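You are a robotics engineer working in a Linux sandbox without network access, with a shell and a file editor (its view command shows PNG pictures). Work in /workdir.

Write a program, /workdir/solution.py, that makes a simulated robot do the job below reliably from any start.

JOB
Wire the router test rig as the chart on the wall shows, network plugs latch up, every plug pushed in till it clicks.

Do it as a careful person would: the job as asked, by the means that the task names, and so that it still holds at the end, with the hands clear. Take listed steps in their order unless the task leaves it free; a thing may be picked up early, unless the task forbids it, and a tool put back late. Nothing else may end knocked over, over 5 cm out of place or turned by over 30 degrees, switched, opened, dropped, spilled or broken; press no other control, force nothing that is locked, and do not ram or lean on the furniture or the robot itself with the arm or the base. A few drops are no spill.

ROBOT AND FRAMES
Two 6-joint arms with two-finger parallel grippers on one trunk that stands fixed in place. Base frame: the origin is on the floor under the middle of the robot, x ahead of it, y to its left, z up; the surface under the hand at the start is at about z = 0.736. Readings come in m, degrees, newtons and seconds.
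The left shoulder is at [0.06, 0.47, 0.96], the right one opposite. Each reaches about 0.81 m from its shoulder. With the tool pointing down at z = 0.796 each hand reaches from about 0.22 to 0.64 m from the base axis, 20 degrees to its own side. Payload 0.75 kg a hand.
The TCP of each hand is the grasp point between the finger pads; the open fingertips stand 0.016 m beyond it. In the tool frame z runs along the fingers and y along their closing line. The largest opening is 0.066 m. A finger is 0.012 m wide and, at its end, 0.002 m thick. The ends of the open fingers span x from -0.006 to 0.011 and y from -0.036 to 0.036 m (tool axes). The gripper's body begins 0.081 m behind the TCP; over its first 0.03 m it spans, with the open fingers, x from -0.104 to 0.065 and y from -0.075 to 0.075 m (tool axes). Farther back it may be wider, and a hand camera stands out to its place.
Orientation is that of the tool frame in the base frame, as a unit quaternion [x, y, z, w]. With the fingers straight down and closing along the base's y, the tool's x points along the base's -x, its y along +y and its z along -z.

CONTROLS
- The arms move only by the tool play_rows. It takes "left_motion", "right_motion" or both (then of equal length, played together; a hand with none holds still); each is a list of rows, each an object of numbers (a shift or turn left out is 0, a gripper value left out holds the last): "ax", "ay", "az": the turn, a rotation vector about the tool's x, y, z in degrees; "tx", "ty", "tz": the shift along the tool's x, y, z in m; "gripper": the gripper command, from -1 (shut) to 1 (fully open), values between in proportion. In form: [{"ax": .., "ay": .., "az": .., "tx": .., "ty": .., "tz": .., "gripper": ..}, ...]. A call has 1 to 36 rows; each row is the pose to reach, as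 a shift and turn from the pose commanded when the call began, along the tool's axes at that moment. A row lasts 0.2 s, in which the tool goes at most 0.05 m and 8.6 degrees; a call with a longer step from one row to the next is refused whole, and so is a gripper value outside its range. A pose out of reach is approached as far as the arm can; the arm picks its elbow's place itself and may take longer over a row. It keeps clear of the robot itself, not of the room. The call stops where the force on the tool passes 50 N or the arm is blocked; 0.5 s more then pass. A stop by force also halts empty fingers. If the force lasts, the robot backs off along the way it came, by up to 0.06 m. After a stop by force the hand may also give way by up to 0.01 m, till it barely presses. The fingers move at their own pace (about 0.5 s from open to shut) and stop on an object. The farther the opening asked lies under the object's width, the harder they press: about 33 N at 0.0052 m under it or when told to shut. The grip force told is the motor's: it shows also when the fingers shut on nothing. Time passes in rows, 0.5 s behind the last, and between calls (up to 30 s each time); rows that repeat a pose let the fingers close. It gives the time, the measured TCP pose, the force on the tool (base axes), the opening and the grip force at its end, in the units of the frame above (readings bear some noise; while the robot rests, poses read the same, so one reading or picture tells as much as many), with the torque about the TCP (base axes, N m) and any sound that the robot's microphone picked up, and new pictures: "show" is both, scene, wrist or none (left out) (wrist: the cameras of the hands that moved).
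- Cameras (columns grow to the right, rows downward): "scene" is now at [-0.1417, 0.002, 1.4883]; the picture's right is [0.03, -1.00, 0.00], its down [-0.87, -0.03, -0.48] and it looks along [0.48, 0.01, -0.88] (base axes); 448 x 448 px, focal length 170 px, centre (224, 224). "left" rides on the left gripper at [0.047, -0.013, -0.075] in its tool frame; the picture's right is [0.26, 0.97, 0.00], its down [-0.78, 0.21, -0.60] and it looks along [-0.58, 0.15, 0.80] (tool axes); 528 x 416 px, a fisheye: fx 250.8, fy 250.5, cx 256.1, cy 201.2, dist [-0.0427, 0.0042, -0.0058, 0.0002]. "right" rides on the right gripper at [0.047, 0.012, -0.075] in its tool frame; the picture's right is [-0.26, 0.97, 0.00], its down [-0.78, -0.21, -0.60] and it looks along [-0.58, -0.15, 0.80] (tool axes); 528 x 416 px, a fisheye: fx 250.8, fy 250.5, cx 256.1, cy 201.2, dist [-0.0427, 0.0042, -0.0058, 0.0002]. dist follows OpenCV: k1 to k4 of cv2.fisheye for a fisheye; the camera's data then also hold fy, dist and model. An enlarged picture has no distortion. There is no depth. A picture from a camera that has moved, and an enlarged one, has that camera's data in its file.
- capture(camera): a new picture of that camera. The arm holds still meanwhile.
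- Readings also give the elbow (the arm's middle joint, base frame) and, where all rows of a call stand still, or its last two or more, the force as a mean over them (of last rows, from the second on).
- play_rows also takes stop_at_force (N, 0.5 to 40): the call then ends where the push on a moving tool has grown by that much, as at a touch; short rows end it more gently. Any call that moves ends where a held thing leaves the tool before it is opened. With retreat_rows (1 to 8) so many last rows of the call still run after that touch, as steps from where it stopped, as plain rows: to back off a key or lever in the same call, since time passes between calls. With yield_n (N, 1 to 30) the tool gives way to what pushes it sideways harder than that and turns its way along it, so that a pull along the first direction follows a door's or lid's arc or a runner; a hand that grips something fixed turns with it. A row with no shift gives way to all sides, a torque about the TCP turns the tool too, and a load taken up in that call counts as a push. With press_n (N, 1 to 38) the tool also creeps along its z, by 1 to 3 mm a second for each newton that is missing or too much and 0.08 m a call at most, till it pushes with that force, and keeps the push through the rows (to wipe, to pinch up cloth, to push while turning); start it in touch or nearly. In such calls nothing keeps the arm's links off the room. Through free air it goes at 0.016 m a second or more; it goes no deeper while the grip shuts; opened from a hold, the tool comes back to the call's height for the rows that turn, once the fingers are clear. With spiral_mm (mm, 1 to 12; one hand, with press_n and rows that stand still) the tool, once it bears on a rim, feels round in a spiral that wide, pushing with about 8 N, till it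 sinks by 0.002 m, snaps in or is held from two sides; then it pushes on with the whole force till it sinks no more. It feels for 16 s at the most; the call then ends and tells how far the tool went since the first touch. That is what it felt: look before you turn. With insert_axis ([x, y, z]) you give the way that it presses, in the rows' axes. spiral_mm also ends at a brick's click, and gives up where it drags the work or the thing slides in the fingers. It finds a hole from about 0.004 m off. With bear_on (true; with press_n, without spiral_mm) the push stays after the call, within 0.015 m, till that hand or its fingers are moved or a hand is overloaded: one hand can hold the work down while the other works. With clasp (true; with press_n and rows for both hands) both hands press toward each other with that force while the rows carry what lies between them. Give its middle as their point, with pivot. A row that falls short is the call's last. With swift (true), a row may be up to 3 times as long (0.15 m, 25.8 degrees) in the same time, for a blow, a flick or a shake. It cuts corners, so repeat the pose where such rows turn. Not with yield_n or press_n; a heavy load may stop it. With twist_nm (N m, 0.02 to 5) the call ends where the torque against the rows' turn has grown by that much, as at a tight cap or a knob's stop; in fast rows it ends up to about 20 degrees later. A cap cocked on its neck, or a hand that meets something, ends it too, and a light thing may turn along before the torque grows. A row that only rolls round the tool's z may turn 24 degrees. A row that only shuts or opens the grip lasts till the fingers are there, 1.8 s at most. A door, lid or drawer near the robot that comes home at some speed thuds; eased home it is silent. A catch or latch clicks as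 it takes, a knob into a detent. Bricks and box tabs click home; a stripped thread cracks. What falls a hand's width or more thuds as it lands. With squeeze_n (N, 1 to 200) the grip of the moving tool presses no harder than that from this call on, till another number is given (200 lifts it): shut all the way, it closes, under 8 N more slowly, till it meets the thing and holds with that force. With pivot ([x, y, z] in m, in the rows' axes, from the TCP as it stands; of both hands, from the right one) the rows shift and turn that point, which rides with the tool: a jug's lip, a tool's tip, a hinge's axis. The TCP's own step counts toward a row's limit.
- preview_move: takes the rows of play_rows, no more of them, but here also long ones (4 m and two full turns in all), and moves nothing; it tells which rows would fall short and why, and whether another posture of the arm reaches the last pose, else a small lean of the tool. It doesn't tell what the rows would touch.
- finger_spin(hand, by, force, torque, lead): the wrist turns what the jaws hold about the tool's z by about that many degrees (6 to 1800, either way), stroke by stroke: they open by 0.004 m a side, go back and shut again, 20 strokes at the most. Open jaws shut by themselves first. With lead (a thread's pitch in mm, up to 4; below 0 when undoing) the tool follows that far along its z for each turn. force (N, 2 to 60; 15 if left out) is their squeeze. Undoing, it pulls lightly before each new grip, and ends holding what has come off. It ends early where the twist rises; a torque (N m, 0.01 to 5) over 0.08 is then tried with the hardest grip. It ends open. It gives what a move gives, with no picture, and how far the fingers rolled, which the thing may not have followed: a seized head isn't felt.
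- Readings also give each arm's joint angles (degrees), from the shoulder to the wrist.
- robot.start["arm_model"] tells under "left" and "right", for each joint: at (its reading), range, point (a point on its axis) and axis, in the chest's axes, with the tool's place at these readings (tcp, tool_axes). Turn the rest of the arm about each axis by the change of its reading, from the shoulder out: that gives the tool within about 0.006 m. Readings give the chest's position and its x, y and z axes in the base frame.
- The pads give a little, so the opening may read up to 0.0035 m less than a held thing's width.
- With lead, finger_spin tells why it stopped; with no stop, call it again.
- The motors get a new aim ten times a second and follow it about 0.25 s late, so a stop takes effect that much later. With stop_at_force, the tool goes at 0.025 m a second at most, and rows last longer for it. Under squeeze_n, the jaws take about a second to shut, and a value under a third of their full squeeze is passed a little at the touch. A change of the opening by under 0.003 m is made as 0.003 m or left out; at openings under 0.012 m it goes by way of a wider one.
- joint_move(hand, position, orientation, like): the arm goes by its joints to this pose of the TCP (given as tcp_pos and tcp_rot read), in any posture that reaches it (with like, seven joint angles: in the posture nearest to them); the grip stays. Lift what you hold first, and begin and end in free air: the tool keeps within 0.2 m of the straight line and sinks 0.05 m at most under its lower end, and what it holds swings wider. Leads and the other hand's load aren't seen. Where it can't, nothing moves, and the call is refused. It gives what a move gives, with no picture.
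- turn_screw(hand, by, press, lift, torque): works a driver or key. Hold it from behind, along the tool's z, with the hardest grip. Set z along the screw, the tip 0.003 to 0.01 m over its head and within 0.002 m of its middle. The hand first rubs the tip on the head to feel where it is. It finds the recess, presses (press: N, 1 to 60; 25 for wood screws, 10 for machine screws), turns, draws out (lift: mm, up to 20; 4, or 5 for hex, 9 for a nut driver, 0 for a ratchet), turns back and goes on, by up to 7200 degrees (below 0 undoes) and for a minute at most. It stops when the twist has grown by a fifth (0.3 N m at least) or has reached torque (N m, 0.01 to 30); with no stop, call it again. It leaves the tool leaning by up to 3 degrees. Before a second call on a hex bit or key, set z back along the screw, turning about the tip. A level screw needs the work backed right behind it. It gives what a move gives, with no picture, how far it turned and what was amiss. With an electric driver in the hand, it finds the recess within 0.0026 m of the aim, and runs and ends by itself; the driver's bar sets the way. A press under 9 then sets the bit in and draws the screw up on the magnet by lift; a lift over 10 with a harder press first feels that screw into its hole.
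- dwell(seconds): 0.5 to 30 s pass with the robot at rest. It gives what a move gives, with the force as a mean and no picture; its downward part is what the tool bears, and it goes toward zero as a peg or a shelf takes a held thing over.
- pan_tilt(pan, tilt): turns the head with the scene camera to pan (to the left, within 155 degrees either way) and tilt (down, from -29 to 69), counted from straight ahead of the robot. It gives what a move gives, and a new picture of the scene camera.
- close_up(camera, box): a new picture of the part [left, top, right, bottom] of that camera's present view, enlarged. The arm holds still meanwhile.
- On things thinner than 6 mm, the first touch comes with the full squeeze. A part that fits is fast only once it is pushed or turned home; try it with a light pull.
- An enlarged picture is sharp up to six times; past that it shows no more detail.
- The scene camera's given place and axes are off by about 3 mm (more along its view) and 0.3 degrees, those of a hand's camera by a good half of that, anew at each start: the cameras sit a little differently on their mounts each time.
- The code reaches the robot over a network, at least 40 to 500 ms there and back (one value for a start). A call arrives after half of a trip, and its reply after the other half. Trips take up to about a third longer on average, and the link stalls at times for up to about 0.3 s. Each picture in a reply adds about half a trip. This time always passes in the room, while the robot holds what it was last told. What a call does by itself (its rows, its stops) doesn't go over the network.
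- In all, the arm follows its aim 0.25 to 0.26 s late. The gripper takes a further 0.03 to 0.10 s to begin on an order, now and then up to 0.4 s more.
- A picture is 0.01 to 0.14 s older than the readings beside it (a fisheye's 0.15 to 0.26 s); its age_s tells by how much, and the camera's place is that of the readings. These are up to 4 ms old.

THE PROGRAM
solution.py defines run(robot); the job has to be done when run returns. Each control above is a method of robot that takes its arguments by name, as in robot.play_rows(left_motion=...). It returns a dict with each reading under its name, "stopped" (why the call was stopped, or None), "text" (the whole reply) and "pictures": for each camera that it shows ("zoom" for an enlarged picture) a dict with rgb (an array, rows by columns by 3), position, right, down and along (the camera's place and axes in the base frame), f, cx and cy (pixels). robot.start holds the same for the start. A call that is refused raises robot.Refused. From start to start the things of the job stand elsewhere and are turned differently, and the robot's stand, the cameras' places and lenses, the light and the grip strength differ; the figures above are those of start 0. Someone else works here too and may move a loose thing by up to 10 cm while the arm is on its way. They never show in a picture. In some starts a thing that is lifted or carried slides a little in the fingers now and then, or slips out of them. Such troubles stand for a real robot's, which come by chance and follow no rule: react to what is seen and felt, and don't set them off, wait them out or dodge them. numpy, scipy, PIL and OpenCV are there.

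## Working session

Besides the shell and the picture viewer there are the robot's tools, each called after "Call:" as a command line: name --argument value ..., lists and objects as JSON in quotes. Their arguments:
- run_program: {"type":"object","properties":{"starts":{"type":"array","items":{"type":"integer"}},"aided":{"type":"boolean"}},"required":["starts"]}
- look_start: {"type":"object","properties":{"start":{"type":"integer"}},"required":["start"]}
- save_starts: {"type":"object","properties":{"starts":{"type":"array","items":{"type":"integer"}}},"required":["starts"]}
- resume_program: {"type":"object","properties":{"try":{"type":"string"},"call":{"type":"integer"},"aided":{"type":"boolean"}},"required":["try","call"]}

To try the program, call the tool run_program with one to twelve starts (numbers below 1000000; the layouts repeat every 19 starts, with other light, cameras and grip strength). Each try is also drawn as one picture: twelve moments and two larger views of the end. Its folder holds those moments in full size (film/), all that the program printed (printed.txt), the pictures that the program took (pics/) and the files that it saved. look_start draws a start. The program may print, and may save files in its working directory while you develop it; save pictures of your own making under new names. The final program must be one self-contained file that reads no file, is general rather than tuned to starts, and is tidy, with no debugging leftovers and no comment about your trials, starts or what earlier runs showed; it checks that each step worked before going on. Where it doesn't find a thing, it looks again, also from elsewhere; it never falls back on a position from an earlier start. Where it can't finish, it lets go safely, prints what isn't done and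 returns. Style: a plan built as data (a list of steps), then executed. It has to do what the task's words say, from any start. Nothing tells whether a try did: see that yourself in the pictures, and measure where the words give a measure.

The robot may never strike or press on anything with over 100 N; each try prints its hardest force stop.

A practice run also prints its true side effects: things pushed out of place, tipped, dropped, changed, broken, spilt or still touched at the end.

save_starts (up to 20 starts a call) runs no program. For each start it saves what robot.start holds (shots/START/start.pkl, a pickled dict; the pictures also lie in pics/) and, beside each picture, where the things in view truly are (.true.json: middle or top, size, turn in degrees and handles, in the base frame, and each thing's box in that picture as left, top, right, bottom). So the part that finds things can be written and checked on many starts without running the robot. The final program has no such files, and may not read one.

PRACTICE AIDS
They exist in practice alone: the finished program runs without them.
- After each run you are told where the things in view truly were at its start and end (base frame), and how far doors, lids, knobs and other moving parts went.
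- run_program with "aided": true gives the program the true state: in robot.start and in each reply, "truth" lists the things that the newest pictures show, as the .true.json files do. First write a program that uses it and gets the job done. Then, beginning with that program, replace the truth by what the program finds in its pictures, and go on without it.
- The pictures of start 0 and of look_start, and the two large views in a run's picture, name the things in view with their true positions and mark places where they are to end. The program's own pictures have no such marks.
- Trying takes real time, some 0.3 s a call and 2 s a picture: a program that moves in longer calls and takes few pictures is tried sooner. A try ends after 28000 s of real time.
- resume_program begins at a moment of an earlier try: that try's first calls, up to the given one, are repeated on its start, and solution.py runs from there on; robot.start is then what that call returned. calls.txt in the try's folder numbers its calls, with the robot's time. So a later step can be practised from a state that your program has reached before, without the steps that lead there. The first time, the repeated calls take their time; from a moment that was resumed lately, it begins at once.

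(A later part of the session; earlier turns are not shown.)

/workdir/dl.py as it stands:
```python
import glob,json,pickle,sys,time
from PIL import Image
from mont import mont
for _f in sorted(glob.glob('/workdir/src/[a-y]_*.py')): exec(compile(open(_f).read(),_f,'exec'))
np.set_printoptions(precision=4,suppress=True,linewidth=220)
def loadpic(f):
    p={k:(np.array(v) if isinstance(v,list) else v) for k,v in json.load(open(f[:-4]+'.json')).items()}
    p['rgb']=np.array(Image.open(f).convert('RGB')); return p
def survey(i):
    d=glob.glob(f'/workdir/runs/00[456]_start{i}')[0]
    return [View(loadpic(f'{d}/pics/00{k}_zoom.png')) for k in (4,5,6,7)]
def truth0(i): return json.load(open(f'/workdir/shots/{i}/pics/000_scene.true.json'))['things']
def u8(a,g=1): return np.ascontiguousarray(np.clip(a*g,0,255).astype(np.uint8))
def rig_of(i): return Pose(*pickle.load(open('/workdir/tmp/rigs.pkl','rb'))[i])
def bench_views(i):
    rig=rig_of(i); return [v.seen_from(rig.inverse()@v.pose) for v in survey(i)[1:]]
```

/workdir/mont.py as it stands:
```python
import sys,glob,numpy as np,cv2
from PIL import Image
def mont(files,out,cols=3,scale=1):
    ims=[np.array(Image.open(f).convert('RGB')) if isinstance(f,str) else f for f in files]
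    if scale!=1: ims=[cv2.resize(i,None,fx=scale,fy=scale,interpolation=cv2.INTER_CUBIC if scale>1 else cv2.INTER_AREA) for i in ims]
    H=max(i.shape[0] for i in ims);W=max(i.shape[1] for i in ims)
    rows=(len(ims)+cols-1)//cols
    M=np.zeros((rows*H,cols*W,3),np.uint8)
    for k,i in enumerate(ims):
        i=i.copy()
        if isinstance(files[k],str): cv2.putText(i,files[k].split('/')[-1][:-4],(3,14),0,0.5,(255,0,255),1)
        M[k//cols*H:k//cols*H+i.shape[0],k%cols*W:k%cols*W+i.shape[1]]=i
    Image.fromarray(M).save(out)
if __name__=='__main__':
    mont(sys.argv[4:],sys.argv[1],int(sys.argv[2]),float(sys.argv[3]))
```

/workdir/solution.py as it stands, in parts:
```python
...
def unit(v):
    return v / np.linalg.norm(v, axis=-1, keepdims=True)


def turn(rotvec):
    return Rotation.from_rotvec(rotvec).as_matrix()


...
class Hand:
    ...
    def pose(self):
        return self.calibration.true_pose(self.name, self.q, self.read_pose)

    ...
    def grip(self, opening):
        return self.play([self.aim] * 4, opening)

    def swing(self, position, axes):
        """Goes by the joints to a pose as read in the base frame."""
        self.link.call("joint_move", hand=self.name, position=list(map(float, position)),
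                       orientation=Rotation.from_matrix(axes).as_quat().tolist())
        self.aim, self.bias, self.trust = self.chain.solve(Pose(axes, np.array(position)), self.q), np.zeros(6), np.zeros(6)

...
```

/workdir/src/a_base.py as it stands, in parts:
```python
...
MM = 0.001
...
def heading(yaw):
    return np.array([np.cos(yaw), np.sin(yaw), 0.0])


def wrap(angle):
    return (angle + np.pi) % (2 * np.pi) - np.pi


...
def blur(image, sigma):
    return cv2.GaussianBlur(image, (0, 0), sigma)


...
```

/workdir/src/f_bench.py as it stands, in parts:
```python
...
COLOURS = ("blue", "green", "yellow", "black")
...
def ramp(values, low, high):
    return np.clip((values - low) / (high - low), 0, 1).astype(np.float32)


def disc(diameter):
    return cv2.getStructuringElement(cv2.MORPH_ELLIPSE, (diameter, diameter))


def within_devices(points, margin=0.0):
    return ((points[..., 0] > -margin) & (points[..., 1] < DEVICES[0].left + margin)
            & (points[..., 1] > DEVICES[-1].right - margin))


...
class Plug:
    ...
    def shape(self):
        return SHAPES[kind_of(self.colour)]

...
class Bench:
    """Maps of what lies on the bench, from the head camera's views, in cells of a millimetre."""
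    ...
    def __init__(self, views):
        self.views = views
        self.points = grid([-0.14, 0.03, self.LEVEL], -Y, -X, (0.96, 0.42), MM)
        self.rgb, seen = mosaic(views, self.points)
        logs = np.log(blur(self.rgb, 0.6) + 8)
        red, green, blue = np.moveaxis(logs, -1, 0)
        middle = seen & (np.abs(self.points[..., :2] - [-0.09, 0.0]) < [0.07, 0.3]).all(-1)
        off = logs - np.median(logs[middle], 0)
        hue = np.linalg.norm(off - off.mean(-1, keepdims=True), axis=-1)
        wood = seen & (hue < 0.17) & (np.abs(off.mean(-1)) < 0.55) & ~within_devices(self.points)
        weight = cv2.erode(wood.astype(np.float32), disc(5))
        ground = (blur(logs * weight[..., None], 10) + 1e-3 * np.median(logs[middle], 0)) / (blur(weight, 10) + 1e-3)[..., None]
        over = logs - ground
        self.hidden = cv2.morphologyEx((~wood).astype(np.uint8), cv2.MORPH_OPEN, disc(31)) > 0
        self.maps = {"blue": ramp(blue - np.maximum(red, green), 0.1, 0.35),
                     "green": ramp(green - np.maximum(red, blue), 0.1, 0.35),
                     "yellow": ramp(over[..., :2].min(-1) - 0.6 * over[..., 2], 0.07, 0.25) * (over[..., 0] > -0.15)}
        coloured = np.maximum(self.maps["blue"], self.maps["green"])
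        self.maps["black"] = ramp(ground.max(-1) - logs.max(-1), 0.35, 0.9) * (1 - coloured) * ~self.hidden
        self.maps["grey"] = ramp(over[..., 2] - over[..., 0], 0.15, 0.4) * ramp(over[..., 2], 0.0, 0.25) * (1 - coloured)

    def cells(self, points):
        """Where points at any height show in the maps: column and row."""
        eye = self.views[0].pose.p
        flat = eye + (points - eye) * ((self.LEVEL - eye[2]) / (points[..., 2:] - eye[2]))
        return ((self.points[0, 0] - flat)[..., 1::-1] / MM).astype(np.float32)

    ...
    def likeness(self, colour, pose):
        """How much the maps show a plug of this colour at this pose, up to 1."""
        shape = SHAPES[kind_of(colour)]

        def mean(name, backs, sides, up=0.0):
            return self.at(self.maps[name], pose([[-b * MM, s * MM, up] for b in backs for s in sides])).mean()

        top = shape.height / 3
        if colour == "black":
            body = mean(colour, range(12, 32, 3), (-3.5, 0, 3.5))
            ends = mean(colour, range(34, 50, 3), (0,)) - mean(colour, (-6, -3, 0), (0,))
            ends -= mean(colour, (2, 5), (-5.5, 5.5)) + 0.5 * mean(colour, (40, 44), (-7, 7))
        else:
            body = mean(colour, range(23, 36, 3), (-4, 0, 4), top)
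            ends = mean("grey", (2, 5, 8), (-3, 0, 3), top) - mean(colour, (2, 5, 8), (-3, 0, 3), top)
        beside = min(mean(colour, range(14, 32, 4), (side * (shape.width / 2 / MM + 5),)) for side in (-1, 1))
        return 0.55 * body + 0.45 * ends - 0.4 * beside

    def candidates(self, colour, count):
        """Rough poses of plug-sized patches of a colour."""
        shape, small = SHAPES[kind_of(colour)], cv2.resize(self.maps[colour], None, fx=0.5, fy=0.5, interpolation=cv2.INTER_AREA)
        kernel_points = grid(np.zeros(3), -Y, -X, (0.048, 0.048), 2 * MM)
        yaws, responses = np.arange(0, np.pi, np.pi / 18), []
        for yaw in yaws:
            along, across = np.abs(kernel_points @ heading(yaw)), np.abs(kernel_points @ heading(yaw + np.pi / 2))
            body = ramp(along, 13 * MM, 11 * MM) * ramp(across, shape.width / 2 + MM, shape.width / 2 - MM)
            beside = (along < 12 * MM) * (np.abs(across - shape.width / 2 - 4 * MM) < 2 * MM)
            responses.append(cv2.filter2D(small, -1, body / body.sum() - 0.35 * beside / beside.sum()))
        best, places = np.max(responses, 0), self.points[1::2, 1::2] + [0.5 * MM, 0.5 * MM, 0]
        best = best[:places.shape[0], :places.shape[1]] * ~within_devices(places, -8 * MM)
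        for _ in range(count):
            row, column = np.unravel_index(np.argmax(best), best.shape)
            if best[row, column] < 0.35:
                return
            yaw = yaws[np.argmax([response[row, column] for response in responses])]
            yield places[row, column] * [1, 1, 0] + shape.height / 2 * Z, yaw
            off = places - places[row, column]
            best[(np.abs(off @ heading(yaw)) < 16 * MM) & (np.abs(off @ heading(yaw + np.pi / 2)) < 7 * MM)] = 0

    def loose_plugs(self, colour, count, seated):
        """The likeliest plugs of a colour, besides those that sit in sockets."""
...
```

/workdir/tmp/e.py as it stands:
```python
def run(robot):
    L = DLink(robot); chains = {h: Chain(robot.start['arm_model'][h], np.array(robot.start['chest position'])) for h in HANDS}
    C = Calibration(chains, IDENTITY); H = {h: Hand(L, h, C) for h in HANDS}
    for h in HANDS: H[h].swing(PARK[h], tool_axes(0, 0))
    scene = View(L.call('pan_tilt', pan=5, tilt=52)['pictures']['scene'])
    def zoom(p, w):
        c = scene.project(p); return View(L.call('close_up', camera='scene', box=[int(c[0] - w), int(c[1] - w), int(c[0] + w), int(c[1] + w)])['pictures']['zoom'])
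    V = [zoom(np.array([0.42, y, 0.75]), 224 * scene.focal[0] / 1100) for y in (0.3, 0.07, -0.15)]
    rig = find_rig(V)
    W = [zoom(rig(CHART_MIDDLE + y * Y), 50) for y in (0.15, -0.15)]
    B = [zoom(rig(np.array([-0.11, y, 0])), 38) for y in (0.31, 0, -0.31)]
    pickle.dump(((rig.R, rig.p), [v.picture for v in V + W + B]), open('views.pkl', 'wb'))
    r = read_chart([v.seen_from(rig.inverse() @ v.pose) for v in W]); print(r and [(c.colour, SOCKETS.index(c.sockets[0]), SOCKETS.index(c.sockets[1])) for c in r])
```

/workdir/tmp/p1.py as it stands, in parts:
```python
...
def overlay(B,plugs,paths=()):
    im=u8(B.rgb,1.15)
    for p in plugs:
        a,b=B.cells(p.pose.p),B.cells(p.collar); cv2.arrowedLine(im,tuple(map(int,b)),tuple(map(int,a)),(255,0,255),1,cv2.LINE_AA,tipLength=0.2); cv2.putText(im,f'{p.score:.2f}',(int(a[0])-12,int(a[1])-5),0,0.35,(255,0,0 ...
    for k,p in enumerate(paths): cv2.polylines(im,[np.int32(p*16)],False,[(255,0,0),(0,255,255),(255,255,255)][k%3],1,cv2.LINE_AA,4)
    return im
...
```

View /workdir/tmp/a.png

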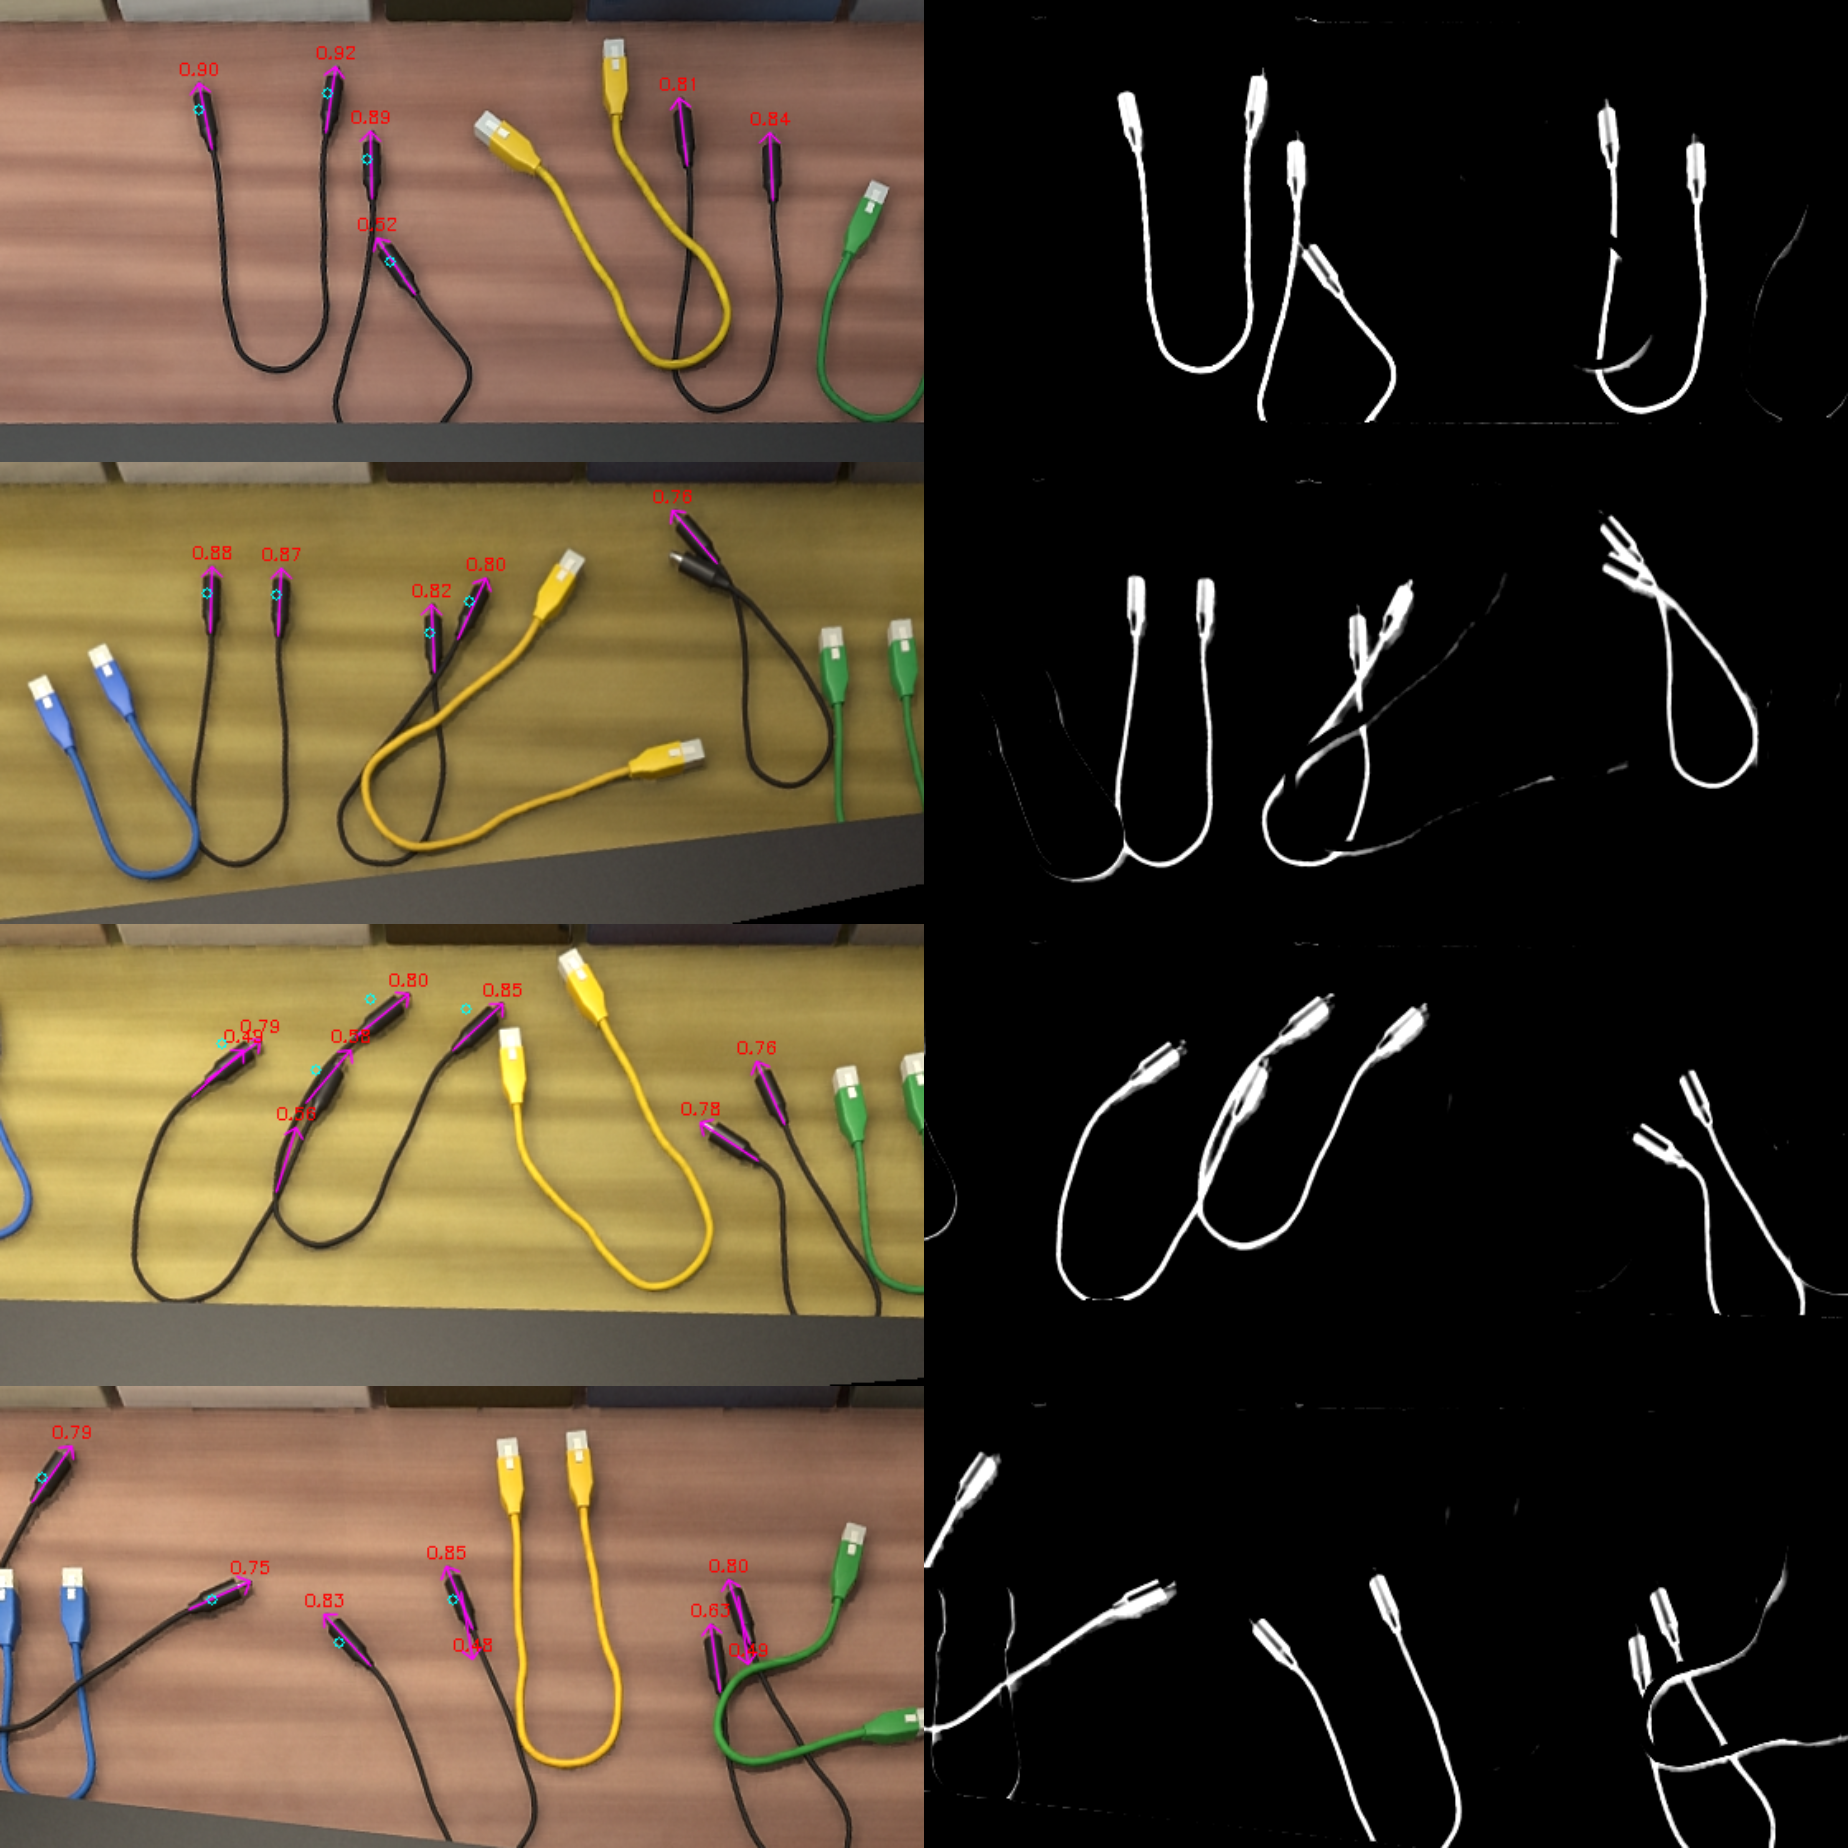

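```bash
cd /workdir; cat > tmp/b1.py <<'E'
from dl import *
ims=[]
for i in map(int,sys.argv[1:]):
    B=Bench(bench_views(i)); rgb=blur(B.rgb,0.6)
    logs=np.log(rgb+8); seen=rgb.sum(-1)>0
    middle = seen & (np.abs(B.points[..., :2] - [-0.09, 0.0]) < [0.07, 0.3]).all(-1)
    off = logs - np.median(logs[middle], 0); hue = np.linalg.norm(off - off.mean(-1, keepdims=True), axis=-1)
    wood = seen & (hue < 0.17) & (np.abs(off.mean(-1)) < 0.55) & ~within_devices(B.points)
    weight = cv2.erode(wood.astype(np.float32), disc(5))
    ground = (blur(logs * weight[..., None], 10) + 1e-3 * np.median(logs[middle], 0)) / (blur(weight, 10) + 1e-3)[..., None]
    g=np.exp(ground)-8
    k=(B.maps['black']>0.99)&middle; k=cv2.erode(k.astype(np.uint8),disc(3))>0; blk=np.median(rgb[k],0)
    print(i,np.median(g[middle],0).round(),blk.round(),np.percentile(rgb[k],95,axis=0).round())
    w=blk/blk.mean()
    ch=rgb-rgb.mean(-1,keepdims=True)*w; gc=g-g.mean(-1,keepdims=True)*w
    a=(ch*gc).sum(-1)/(gc*gc).sum(-1)
    ims+=[cv2.resize(x[60:340,220:780],None,fx=1.1,fy=1.1) for x in (u8(B.rgb,1.2),u8(np.dstack([1-a]*3),255),u8(np.dstack([1-rgb.max(-1)/g.max(-1)]*3),255))]
mont(ims,'tmp/a.png',3,1)
E
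python3 tmp/b1.py 0 1 3 4 5 7 8 10 11 12 13 14 15 16 17;  python3 tmp/b1.py 6 9 18 2
```

```text
0 [115. 106.  57.] [27. 28. 25.] [35. 37. 34.]
1 [113.  89.  63.] [28. 24. 19.] [37. 33. 27.]
3 [169. 131.  84.] [41. 36. 28.] [58. 55. 47.]
4 [154. 129.  82.] [41. 36. 34.] [50. 47. 45.]
5 [109.  82.  54.] [25. 21. 17.] [35. 30. 26.]
7 [150. 103.  65.] [34. 30. 23.] [50. 48. 42.]
8 [138. 105.  66.] [36. 33. 29.] [46. 43. 38.]
10 [155. 123.  79.] [36. 34. 33.] [51. 50. 52.]
11 [110.  75.  60.] [31. 24. 21.] [39. 31. 27.]
12 [152. 122.  49.] [41. 34. 25.] [52. 47. 41.]
13 [137. 103.  73.] [37. 31. 25.] [47. 41. 32.]
14 [147. 104.  76.] [36. 30. 27.] [54. 50. 46.]
15 [145. 108.  52.] [36. 29. 22.] [48. 43. 38.]
16 [142. 115.  80.] [38. 34. 31.] [51. 46. 44.]
17 [120.  85.  59.] [29. 27. 23.] [39. 37. 34.]
6 [129.  95.  82.] [34. 31. 31.] [43. 41. 41.]
9 [122. 104.  55.] [30. 26. 20.] [41. 37. 33.]
18 [157. 137.  75.] [38. 33. 25.] [51. 46. 39.]
2 [143. 107.  86.] [36. 30. 25.] [44. 39. 35.]
```

View /workdir/tmp/a.png

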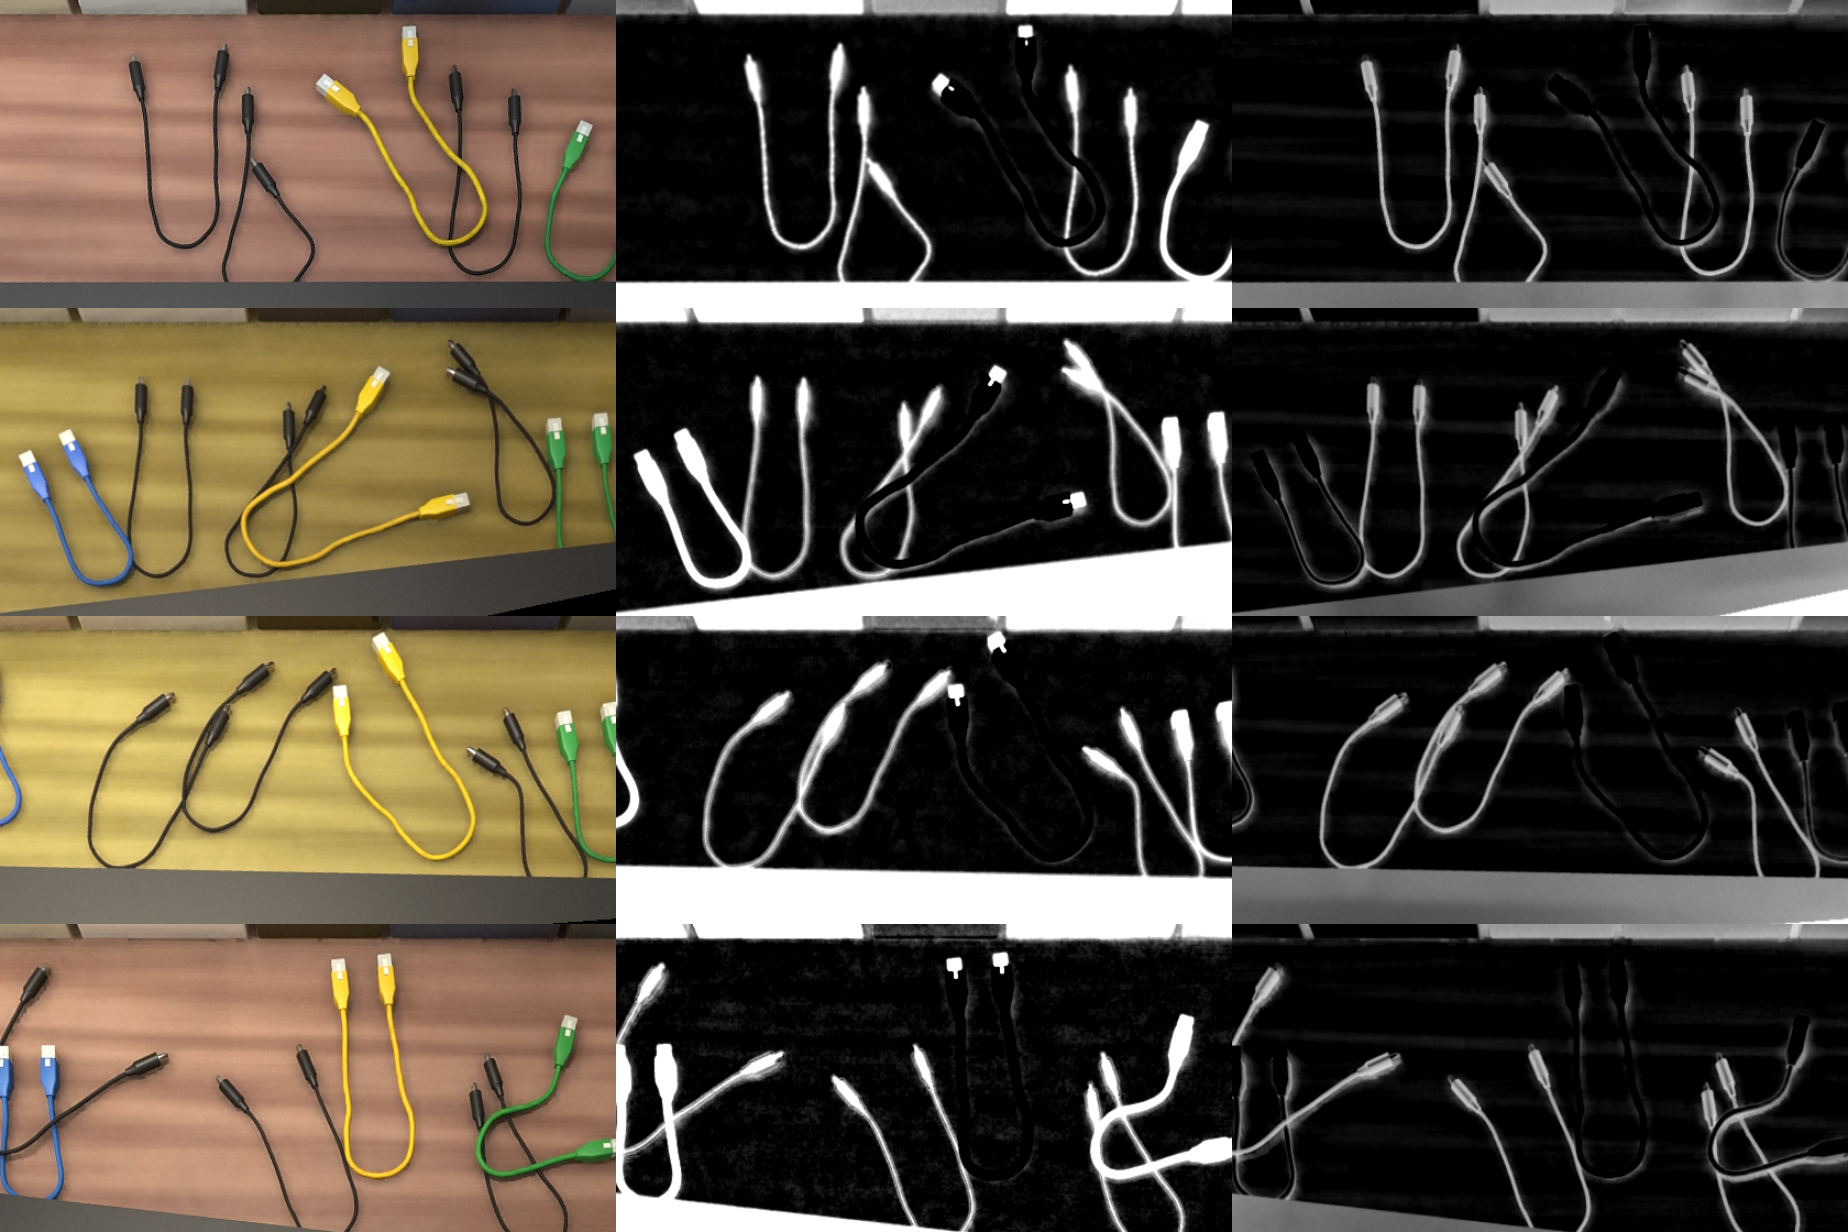

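```bash
cd /workdir; python3 - <<'E'
s=open('src/f_bench.py').read()
old=s[s.index('        coloured = np.maximum(self.maps["blue"]'):s.index('    def cells(self')]
new='''        coloured = np.maximum(self.maps["blue"], self.maps["green"])
        warmth, wood_warmth = (np.exp(image[..., 0]) - 1.15 * np.exp(image[..., 2]) for image in (logs, ground))
        dull = ramp(1 - warmth / np.maximum(wood_warmth, 10), 0.65, 0.9) * (1 - cv2.dilate(coloured, disc(5)))
        self.maps["grey"] = ramp(over[..., 2] - over[..., 0], 0.15, 0.4) * ramp(over[..., 2], 0.0, 0.25) * (1 - coloured)
        dark = ramp(ground.max(-1) - logs.max(-1), 0.45, 0.95) * (1 - coloured)
        self.maps["black"] = np.maximum(dark, dull * ramp(over[..., 1], 0.1, -0.15)) * ~self.hidden

'''
s=s.replace(old,new)
old=s[s.index('        if colour == "black":\n            body'):s.index('        else:\n            body = mean(colour, range(23')]
new='''        if colour == "black":
            body = mean(colour, range(11, 32, 2), (-3.5, 0, 3.5))
            ends = mean(colour, range(34, 46, 3), (0,)) - 0.5 * mean(colour, (-7, -5, -3), (0,))
            ends -= 0.7 * mean(colour, (1, 4), (-5.5, 5.5)) + 0.4 * mean(colour, (38, 42), (-7, 7))
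'''
s=s.replace(old,new)
s=s.replace("(np.abs(off @ heading(yaw)) < 16 * MM) & (np.abs(off @ heading(yaw + np.pi / 2)) < 7 * MM)","(np.abs(off @ heading(yaw)) < 16 * MM) & (np.abs(off @ heading(yaw + np.pi / 2)) < 6 * MM)")
open('src/f_bench.py','w').write(s)
E
cat > src/h_trace.py <<'E'


# ---------------------------------------------------------------- which plugs belong together

CABLE_STEP = 4
BENDS = np.array([-0.36, -0.22, -0.1, 0.0, 0.1, 0.22, 0.36])


def cable_costs(bench, colour):
    """For each cell, how unlikely it is that a cable of this colour runs there."""
    own = 3.0 * (1 - ramp(blur(bench.maps[colour], 1.1), 0.1, 0.8)) ** 2
    others = np.max([bench.maps[name] for name in (*COLOURS, "grey") if name != colour], 0)
    cost = np.minimum(own, 3.0 - 2.2 * cv2.dilate(others, disc(5)))
    depth = cv2.distanceTransform(cv2.dilate(bench.hidden.astype(np.uint8), disc(5)), cv2.DIST_L2, 3)
    cost = np.where(depth > 0, np.minimum(cost, 0.35 + 3 * ramp(depth, 70, 90)), cost)
    return np.pad(np.where(within_devices(bench.points, -4 * MM), 3.0, cost)[1:-1, 1:-1], 1, constant_values=9)


def follow_cable(bench, costs, plug, steps):
    """The likeliest courses of a plug's cable. For each step: places, directions, costs and forerunners."""
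    place = bench.cells(plug.collar)[None]
    way = np.arctan2(*(place - bench.cells(plug.middle)).T[::-1])
    cost, trail, last = np.zeros(1), [], np.array(costs.shape[::-1]) - 1
    for _ in range(steps):
        before = np.repeat(np.arange(len(way)), len(BENDS))
        way, cost = (way[:, None] + BENDS).ravel(), (cost[:, None] + 5 * BENDS ** 2).ravel()
        place = place[before]
        for _ in range(2):
            place = place + CABLE_STEP / 2 * np.c_[np.cos(way), np.sin(way)]
            column, row = np.clip(np.rint(place).astype(int), 0, last).T
            cost = cost + costs[row, column] / 2
        size = np.where(bench.hidden[row, column], 4, 2)
        kinds = (column // size * size * 1000 + row // size * size) * 100 + (way % (2 * np.pi) // (0.07 * size)).astype(int)
        order = np.argsort(cost)
        order = order[cost[order] < cost[order[0]] + 25]
        keep = order[np.sort(np.unique(kinds[order], return_index=True)[1])][:5000]
        place, way, cost = place[keep], way[keep], cost[keep]
        trail.append((place, way, cost, before[keep]))
    return trail


def course(trail, step, index):
    places = []
    for place, _, _, before in trail[step::-1]:
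        places.append(place[index])
        index = before[index]
    return np.array(places[::-1])


def join(bench, trail, end, length, doubt):
    """The cost and the course of the best cable of about this length that runs to the plug `end`, or to anywhere."""
    best = np.inf, 0, 0
    for step, (place, way, cost, _) in enumerate(trail):
        total = cost + 0.5 * (((step + 1) * CABLE_STEP - length) / doubt) ** 2
        if end is not None:
            collar = bench.cells(end.collar)
            inward = np.arctan2(*(bench.cells(end.middle) - collar)[::-1])
            total = total + ((place - collar) ** 2).sum(1) / 12 + 4 * wrap(way - inward) ** 2
        best = min(best, (total.min(), step, total.argmin()))
    return best[0], course(trail, *best[1:])
E
cat > tmp/t1.py <<'E'
from tmp.p1 import *
ims=[]
for i in map(int,sys.argv[1:]):
    B=Bench(bench_views(i)); P=B.loose_plugs('black',8,[]); t0=time.time()
    costs=cable_costs(B,'black'); T=[follow_cable(B,costs,p,105) for p in P]
    J={(a,b):join(B,T[a],P[b],330,60) for a in range(len(P)) for b in range(a+1,len(P))}
    best=sorted(J,key=lambda k:J[k][0])[:5]
    print(i,[round(float(p.score),2) for p in P],[(k,round(J[k][0]),len(J[k][1])*4) for k in best],round(time.time()-t0,1))
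    ims.append(overlay(B,P,[J[k][1] for k in best[:3]])[60:380,150:800])
mont(ims,'tmp/a.png',3,1)
E
python3 tmp/t1.py 0 1 2 3 4 5 6 7 8 9 10 11 12 13 14 15 16 17 18
```

```text
0 [0.99, 0.99, 0.98, 0.98, 0.98, 0.98, 0.58, 0.58] [((1, 5), 4, 308), ((2, 3), 4, 308), ((0, 4), 7, 308), ((2, 6), 23, 336), ((0, 7), 27, 336)] 4.6
1 [0.97, 0.93, 0.93, 0.93, 0.9, 0.88, 0.66, 0.65] [((1, 2), 12, 304), ((2, 6), 30, 344), ((1, 6), 32, 420), ((0, 4), 34, 308), ((0, 7), 53, 344)] 4.5
2 [0.99, 0.99, 0.98, 0.95, 0.93, 0.81, 0.68, 0.65] [((3, 4), 8, 300), ((0, 1), 11, 300), ((2, 5), 18, 308), ((4, 6), 27, 336), ((5, 7), 38, 340)] 5.5
3 [1.0, 1.0, 0.99, 0.98, 0.98, 0.98, 0.65] [((0, 3), 3, 308), ((2, 5), 4, 304), ((2, 4), 5, 228), ((1, 4), 10, 304), ((1, 5), 12, 380)] 4.6
4 [0.99, 0.99, 0.99, 0.97, 0.92, 0.91, 0.66, 0.64] [((1, 3), 4, 288), ((2, 3), 4, 308), ((0, 2), 4, 332), ((0, 1), 4, 308), ((4, 5), 11, 308)] 5.0
5 [0.99, 0.99, 0.99, 0.99, 0.96, 0.96, 0.59, 0.46] [((0, 4), 4, 308), ((1, 5), 7, 304), ((2, 3), 11, 296), ((5, 6), 19, 332), ((1, 6), 26, 344)] 4.5
6 [0.99, 0.99, 0.96, 0.96, 0.89, 0.75, 0.61] [((1, 2), 4, 308), ((3, 4), 7, 308), ((0, 5), 11, 300), ((0, 1), 22, 192), ((1, 5), 26, 336)] 4.3
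7 [0.99, 0.99, 0.99, 0.98, 0.96, 0.96, 0.59, 0.59] [((4, 5), 4, 308), ((1, 2), 11, 296), ((0, 3), 11, 292), ((5, 6), 23, 336), ((3, 7), 31, 324)] 4.8
8 [0.98, 0.93, 0.93, 0.92, 0.89, 0.88, 0.66, 0.48] [((2, 5), 15, 260), ((0, 1), 15, 308), ((2, 3), 18, 308), ((1, 5), 21, 316), ((0, 5), 21, 336)] 5.1
9 [0.98, 0.98, 0.94, 0.89, 0.88, 0.72, 0.71, 0.68] [((3, 5), 14, 308), ((0, 1), 15, 308), ((2, 4), 17, 308), ((1, 2), 37, 412), ((2, 7), 38, 320)] 5.2
10 [1.0, 0.99, 0.99, 0.99, 0.99, 0.98, 0.7, 0.64] [((3, 5), 4, 308), ((0, 4), 5, 308), ((1, 2), 17, 288), ((0, 2), 17, 392), ((1, 4), 34, 396)] 4.6
11 [0.97, 0.96, 0.92, 0.91, 0.83, 0.82, 0.59] [((1, 3), 4, 304), ((0, 2), 4, 312), ((4, 5), 5, 308), ((5, 6), 24, 340), ((4, 6), 26, 372)] 3.3
12 [0.99, 0.99, 0.98, 0.98, 0.93, 0.73, 0.65, 0.63] [((0, 3), 4, 308), ((2, 4), 4, 312), ((1, 3), 5, 328), ((0, 1), 6, 344), ((1, 5), 7, 288)] 4.2
13 [0.97, 0.96, 0.96, 0.92, 0.92, 0.87, 0.62, 0.53] [((0, 3), 7, 304), ((3, 5), 7, 268), ((0, 5), 8, 252), ((1, 4), 12, 304), ((2, 5), 13, 276)] 5.0
14 [1.0, 0.99, 0.98, 0.97, 0.91, 0.83, 0.65, 0.63] [((2, 4), 6, 308), ((0, 1), 7, 308), ((3, 5), 9, 304), ((3, 7), 10, 316), ((5, 6), 16, 316)] 4.2
15 [1.0, 0.99, 0.99, 0.99, 0.97, 0.96, 0.65] [((2, 4), 5, 308), ((3, 5), 9, 308), ((0, 1), 12, 252), ((2, 6), 19, 396), ((4, 6), 25, 340)] 3.6
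16 [0.99, 0.99, 0.98, 0.98, 0.98, 0.96, 0.72, 0.63] [((3, 5), 5, 308), ((1, 2), 7, 308), ((0, 4), 10, 308), ((1, 5), 25, 184), ((1, 7), 27, 344)] 4.6
17 [0.98, 0.95, 0.95, 0.93, 0.92, 0.91, 0.59, 0.59] [((0, 1), 11, 308), ((4, 5), 17, 288), ((2, 3), 18, 300), ((3, 4), 25, 352), ((2, 4), 26, 388)] 4.8
18 [0.98, 0.96, 0.96, 0.94, 0.92, 0.65, 0.62, 0.58] [((1, 2), 5, 304), ((1, 3), 8, 360), ((1, 7), 13, 36), ((1, 5), 15, 16), ((0, 4), 15, 284)] 4.7
```

View /workdir/tmp/a.png

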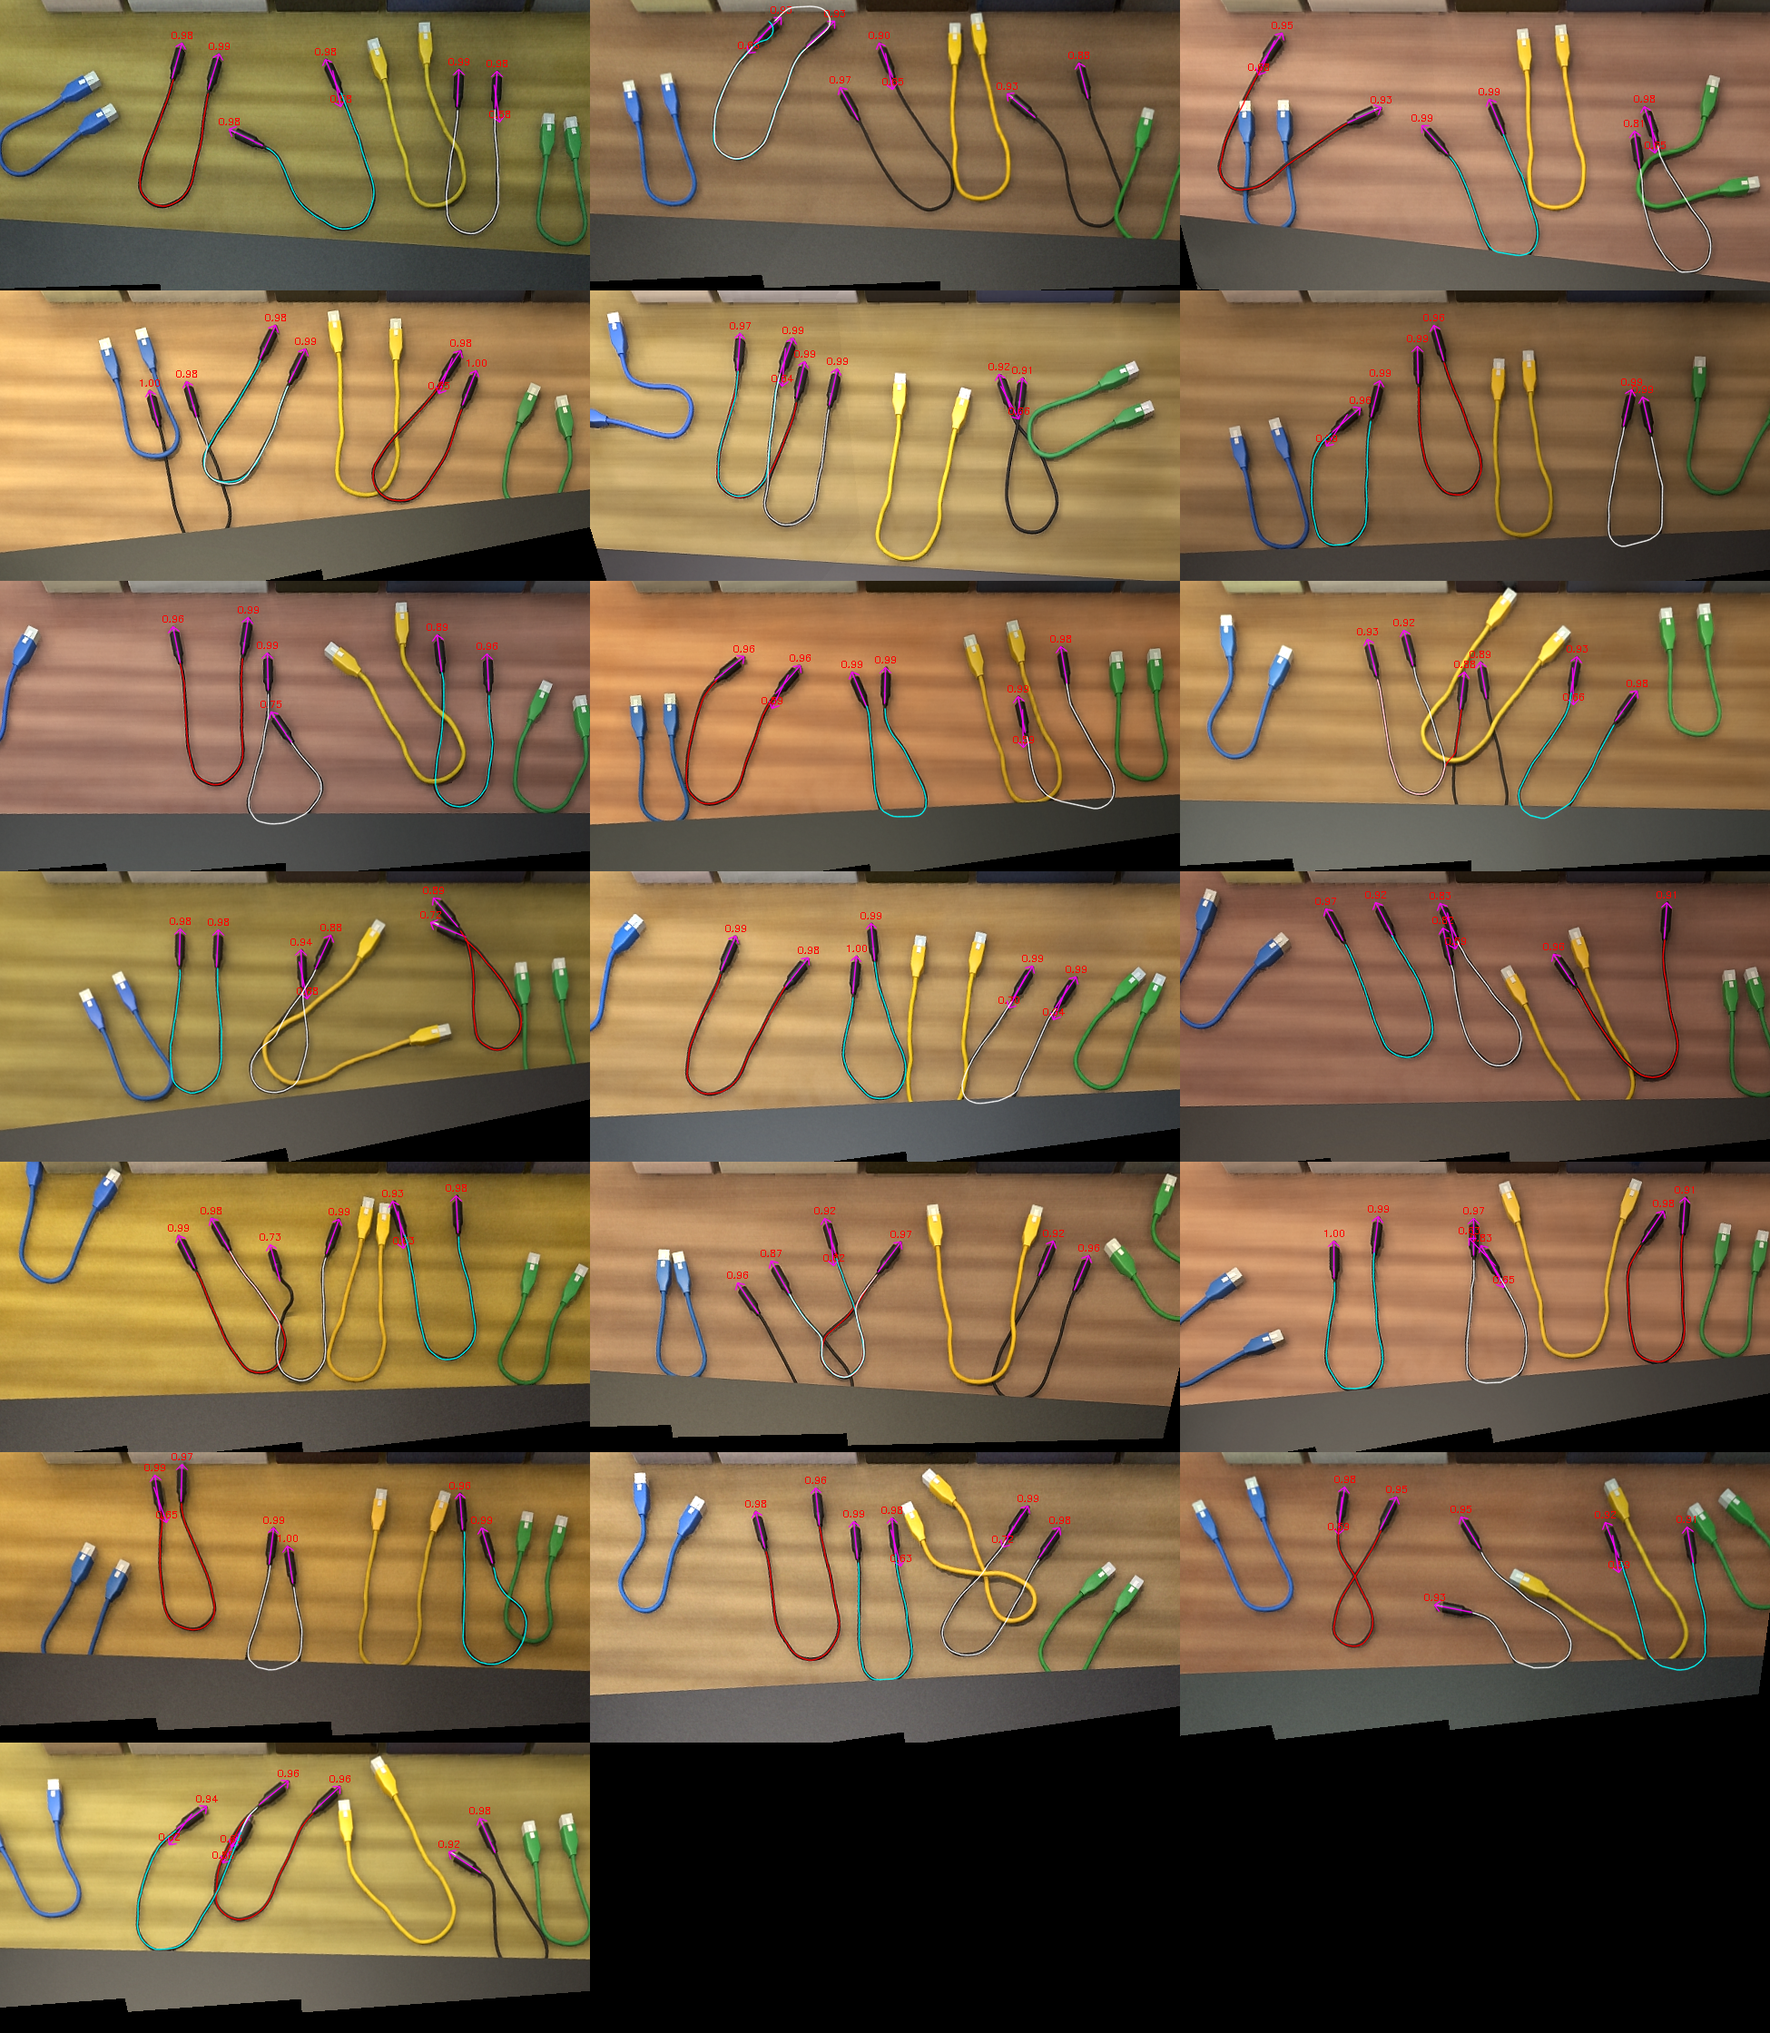

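```bash
cd /workdir
cat >> tmp/e.py <<'E'
    h = H['left']; out = []
    for roll in (0, 90):
        p = np.array([0.33, 0.12, 1.05]); d = unit(p - scene.pose.p); z = unit(-Y + d * d[1]); y = d if roll == 0 else np.cross(d, z); 
        R = np.column_stack([np.cross(y, z), y, z])
        try: h.swing(p, R)
        except Exception as e: h.swing(p, R @ turn(np.pi * Z))
        h.grip(0.02); v = zoom(p + 0.05 * Y, 38); T = h.read_pose; out.append((v.picture, T.R, T.p, h.gap))
    pickle.dump(out, open('fing.pkl', 'wb'))
E
cat src/[a-y]_*.py src/z_exp.py tmp/e.py > solution.py
```

```text
(no output)
```

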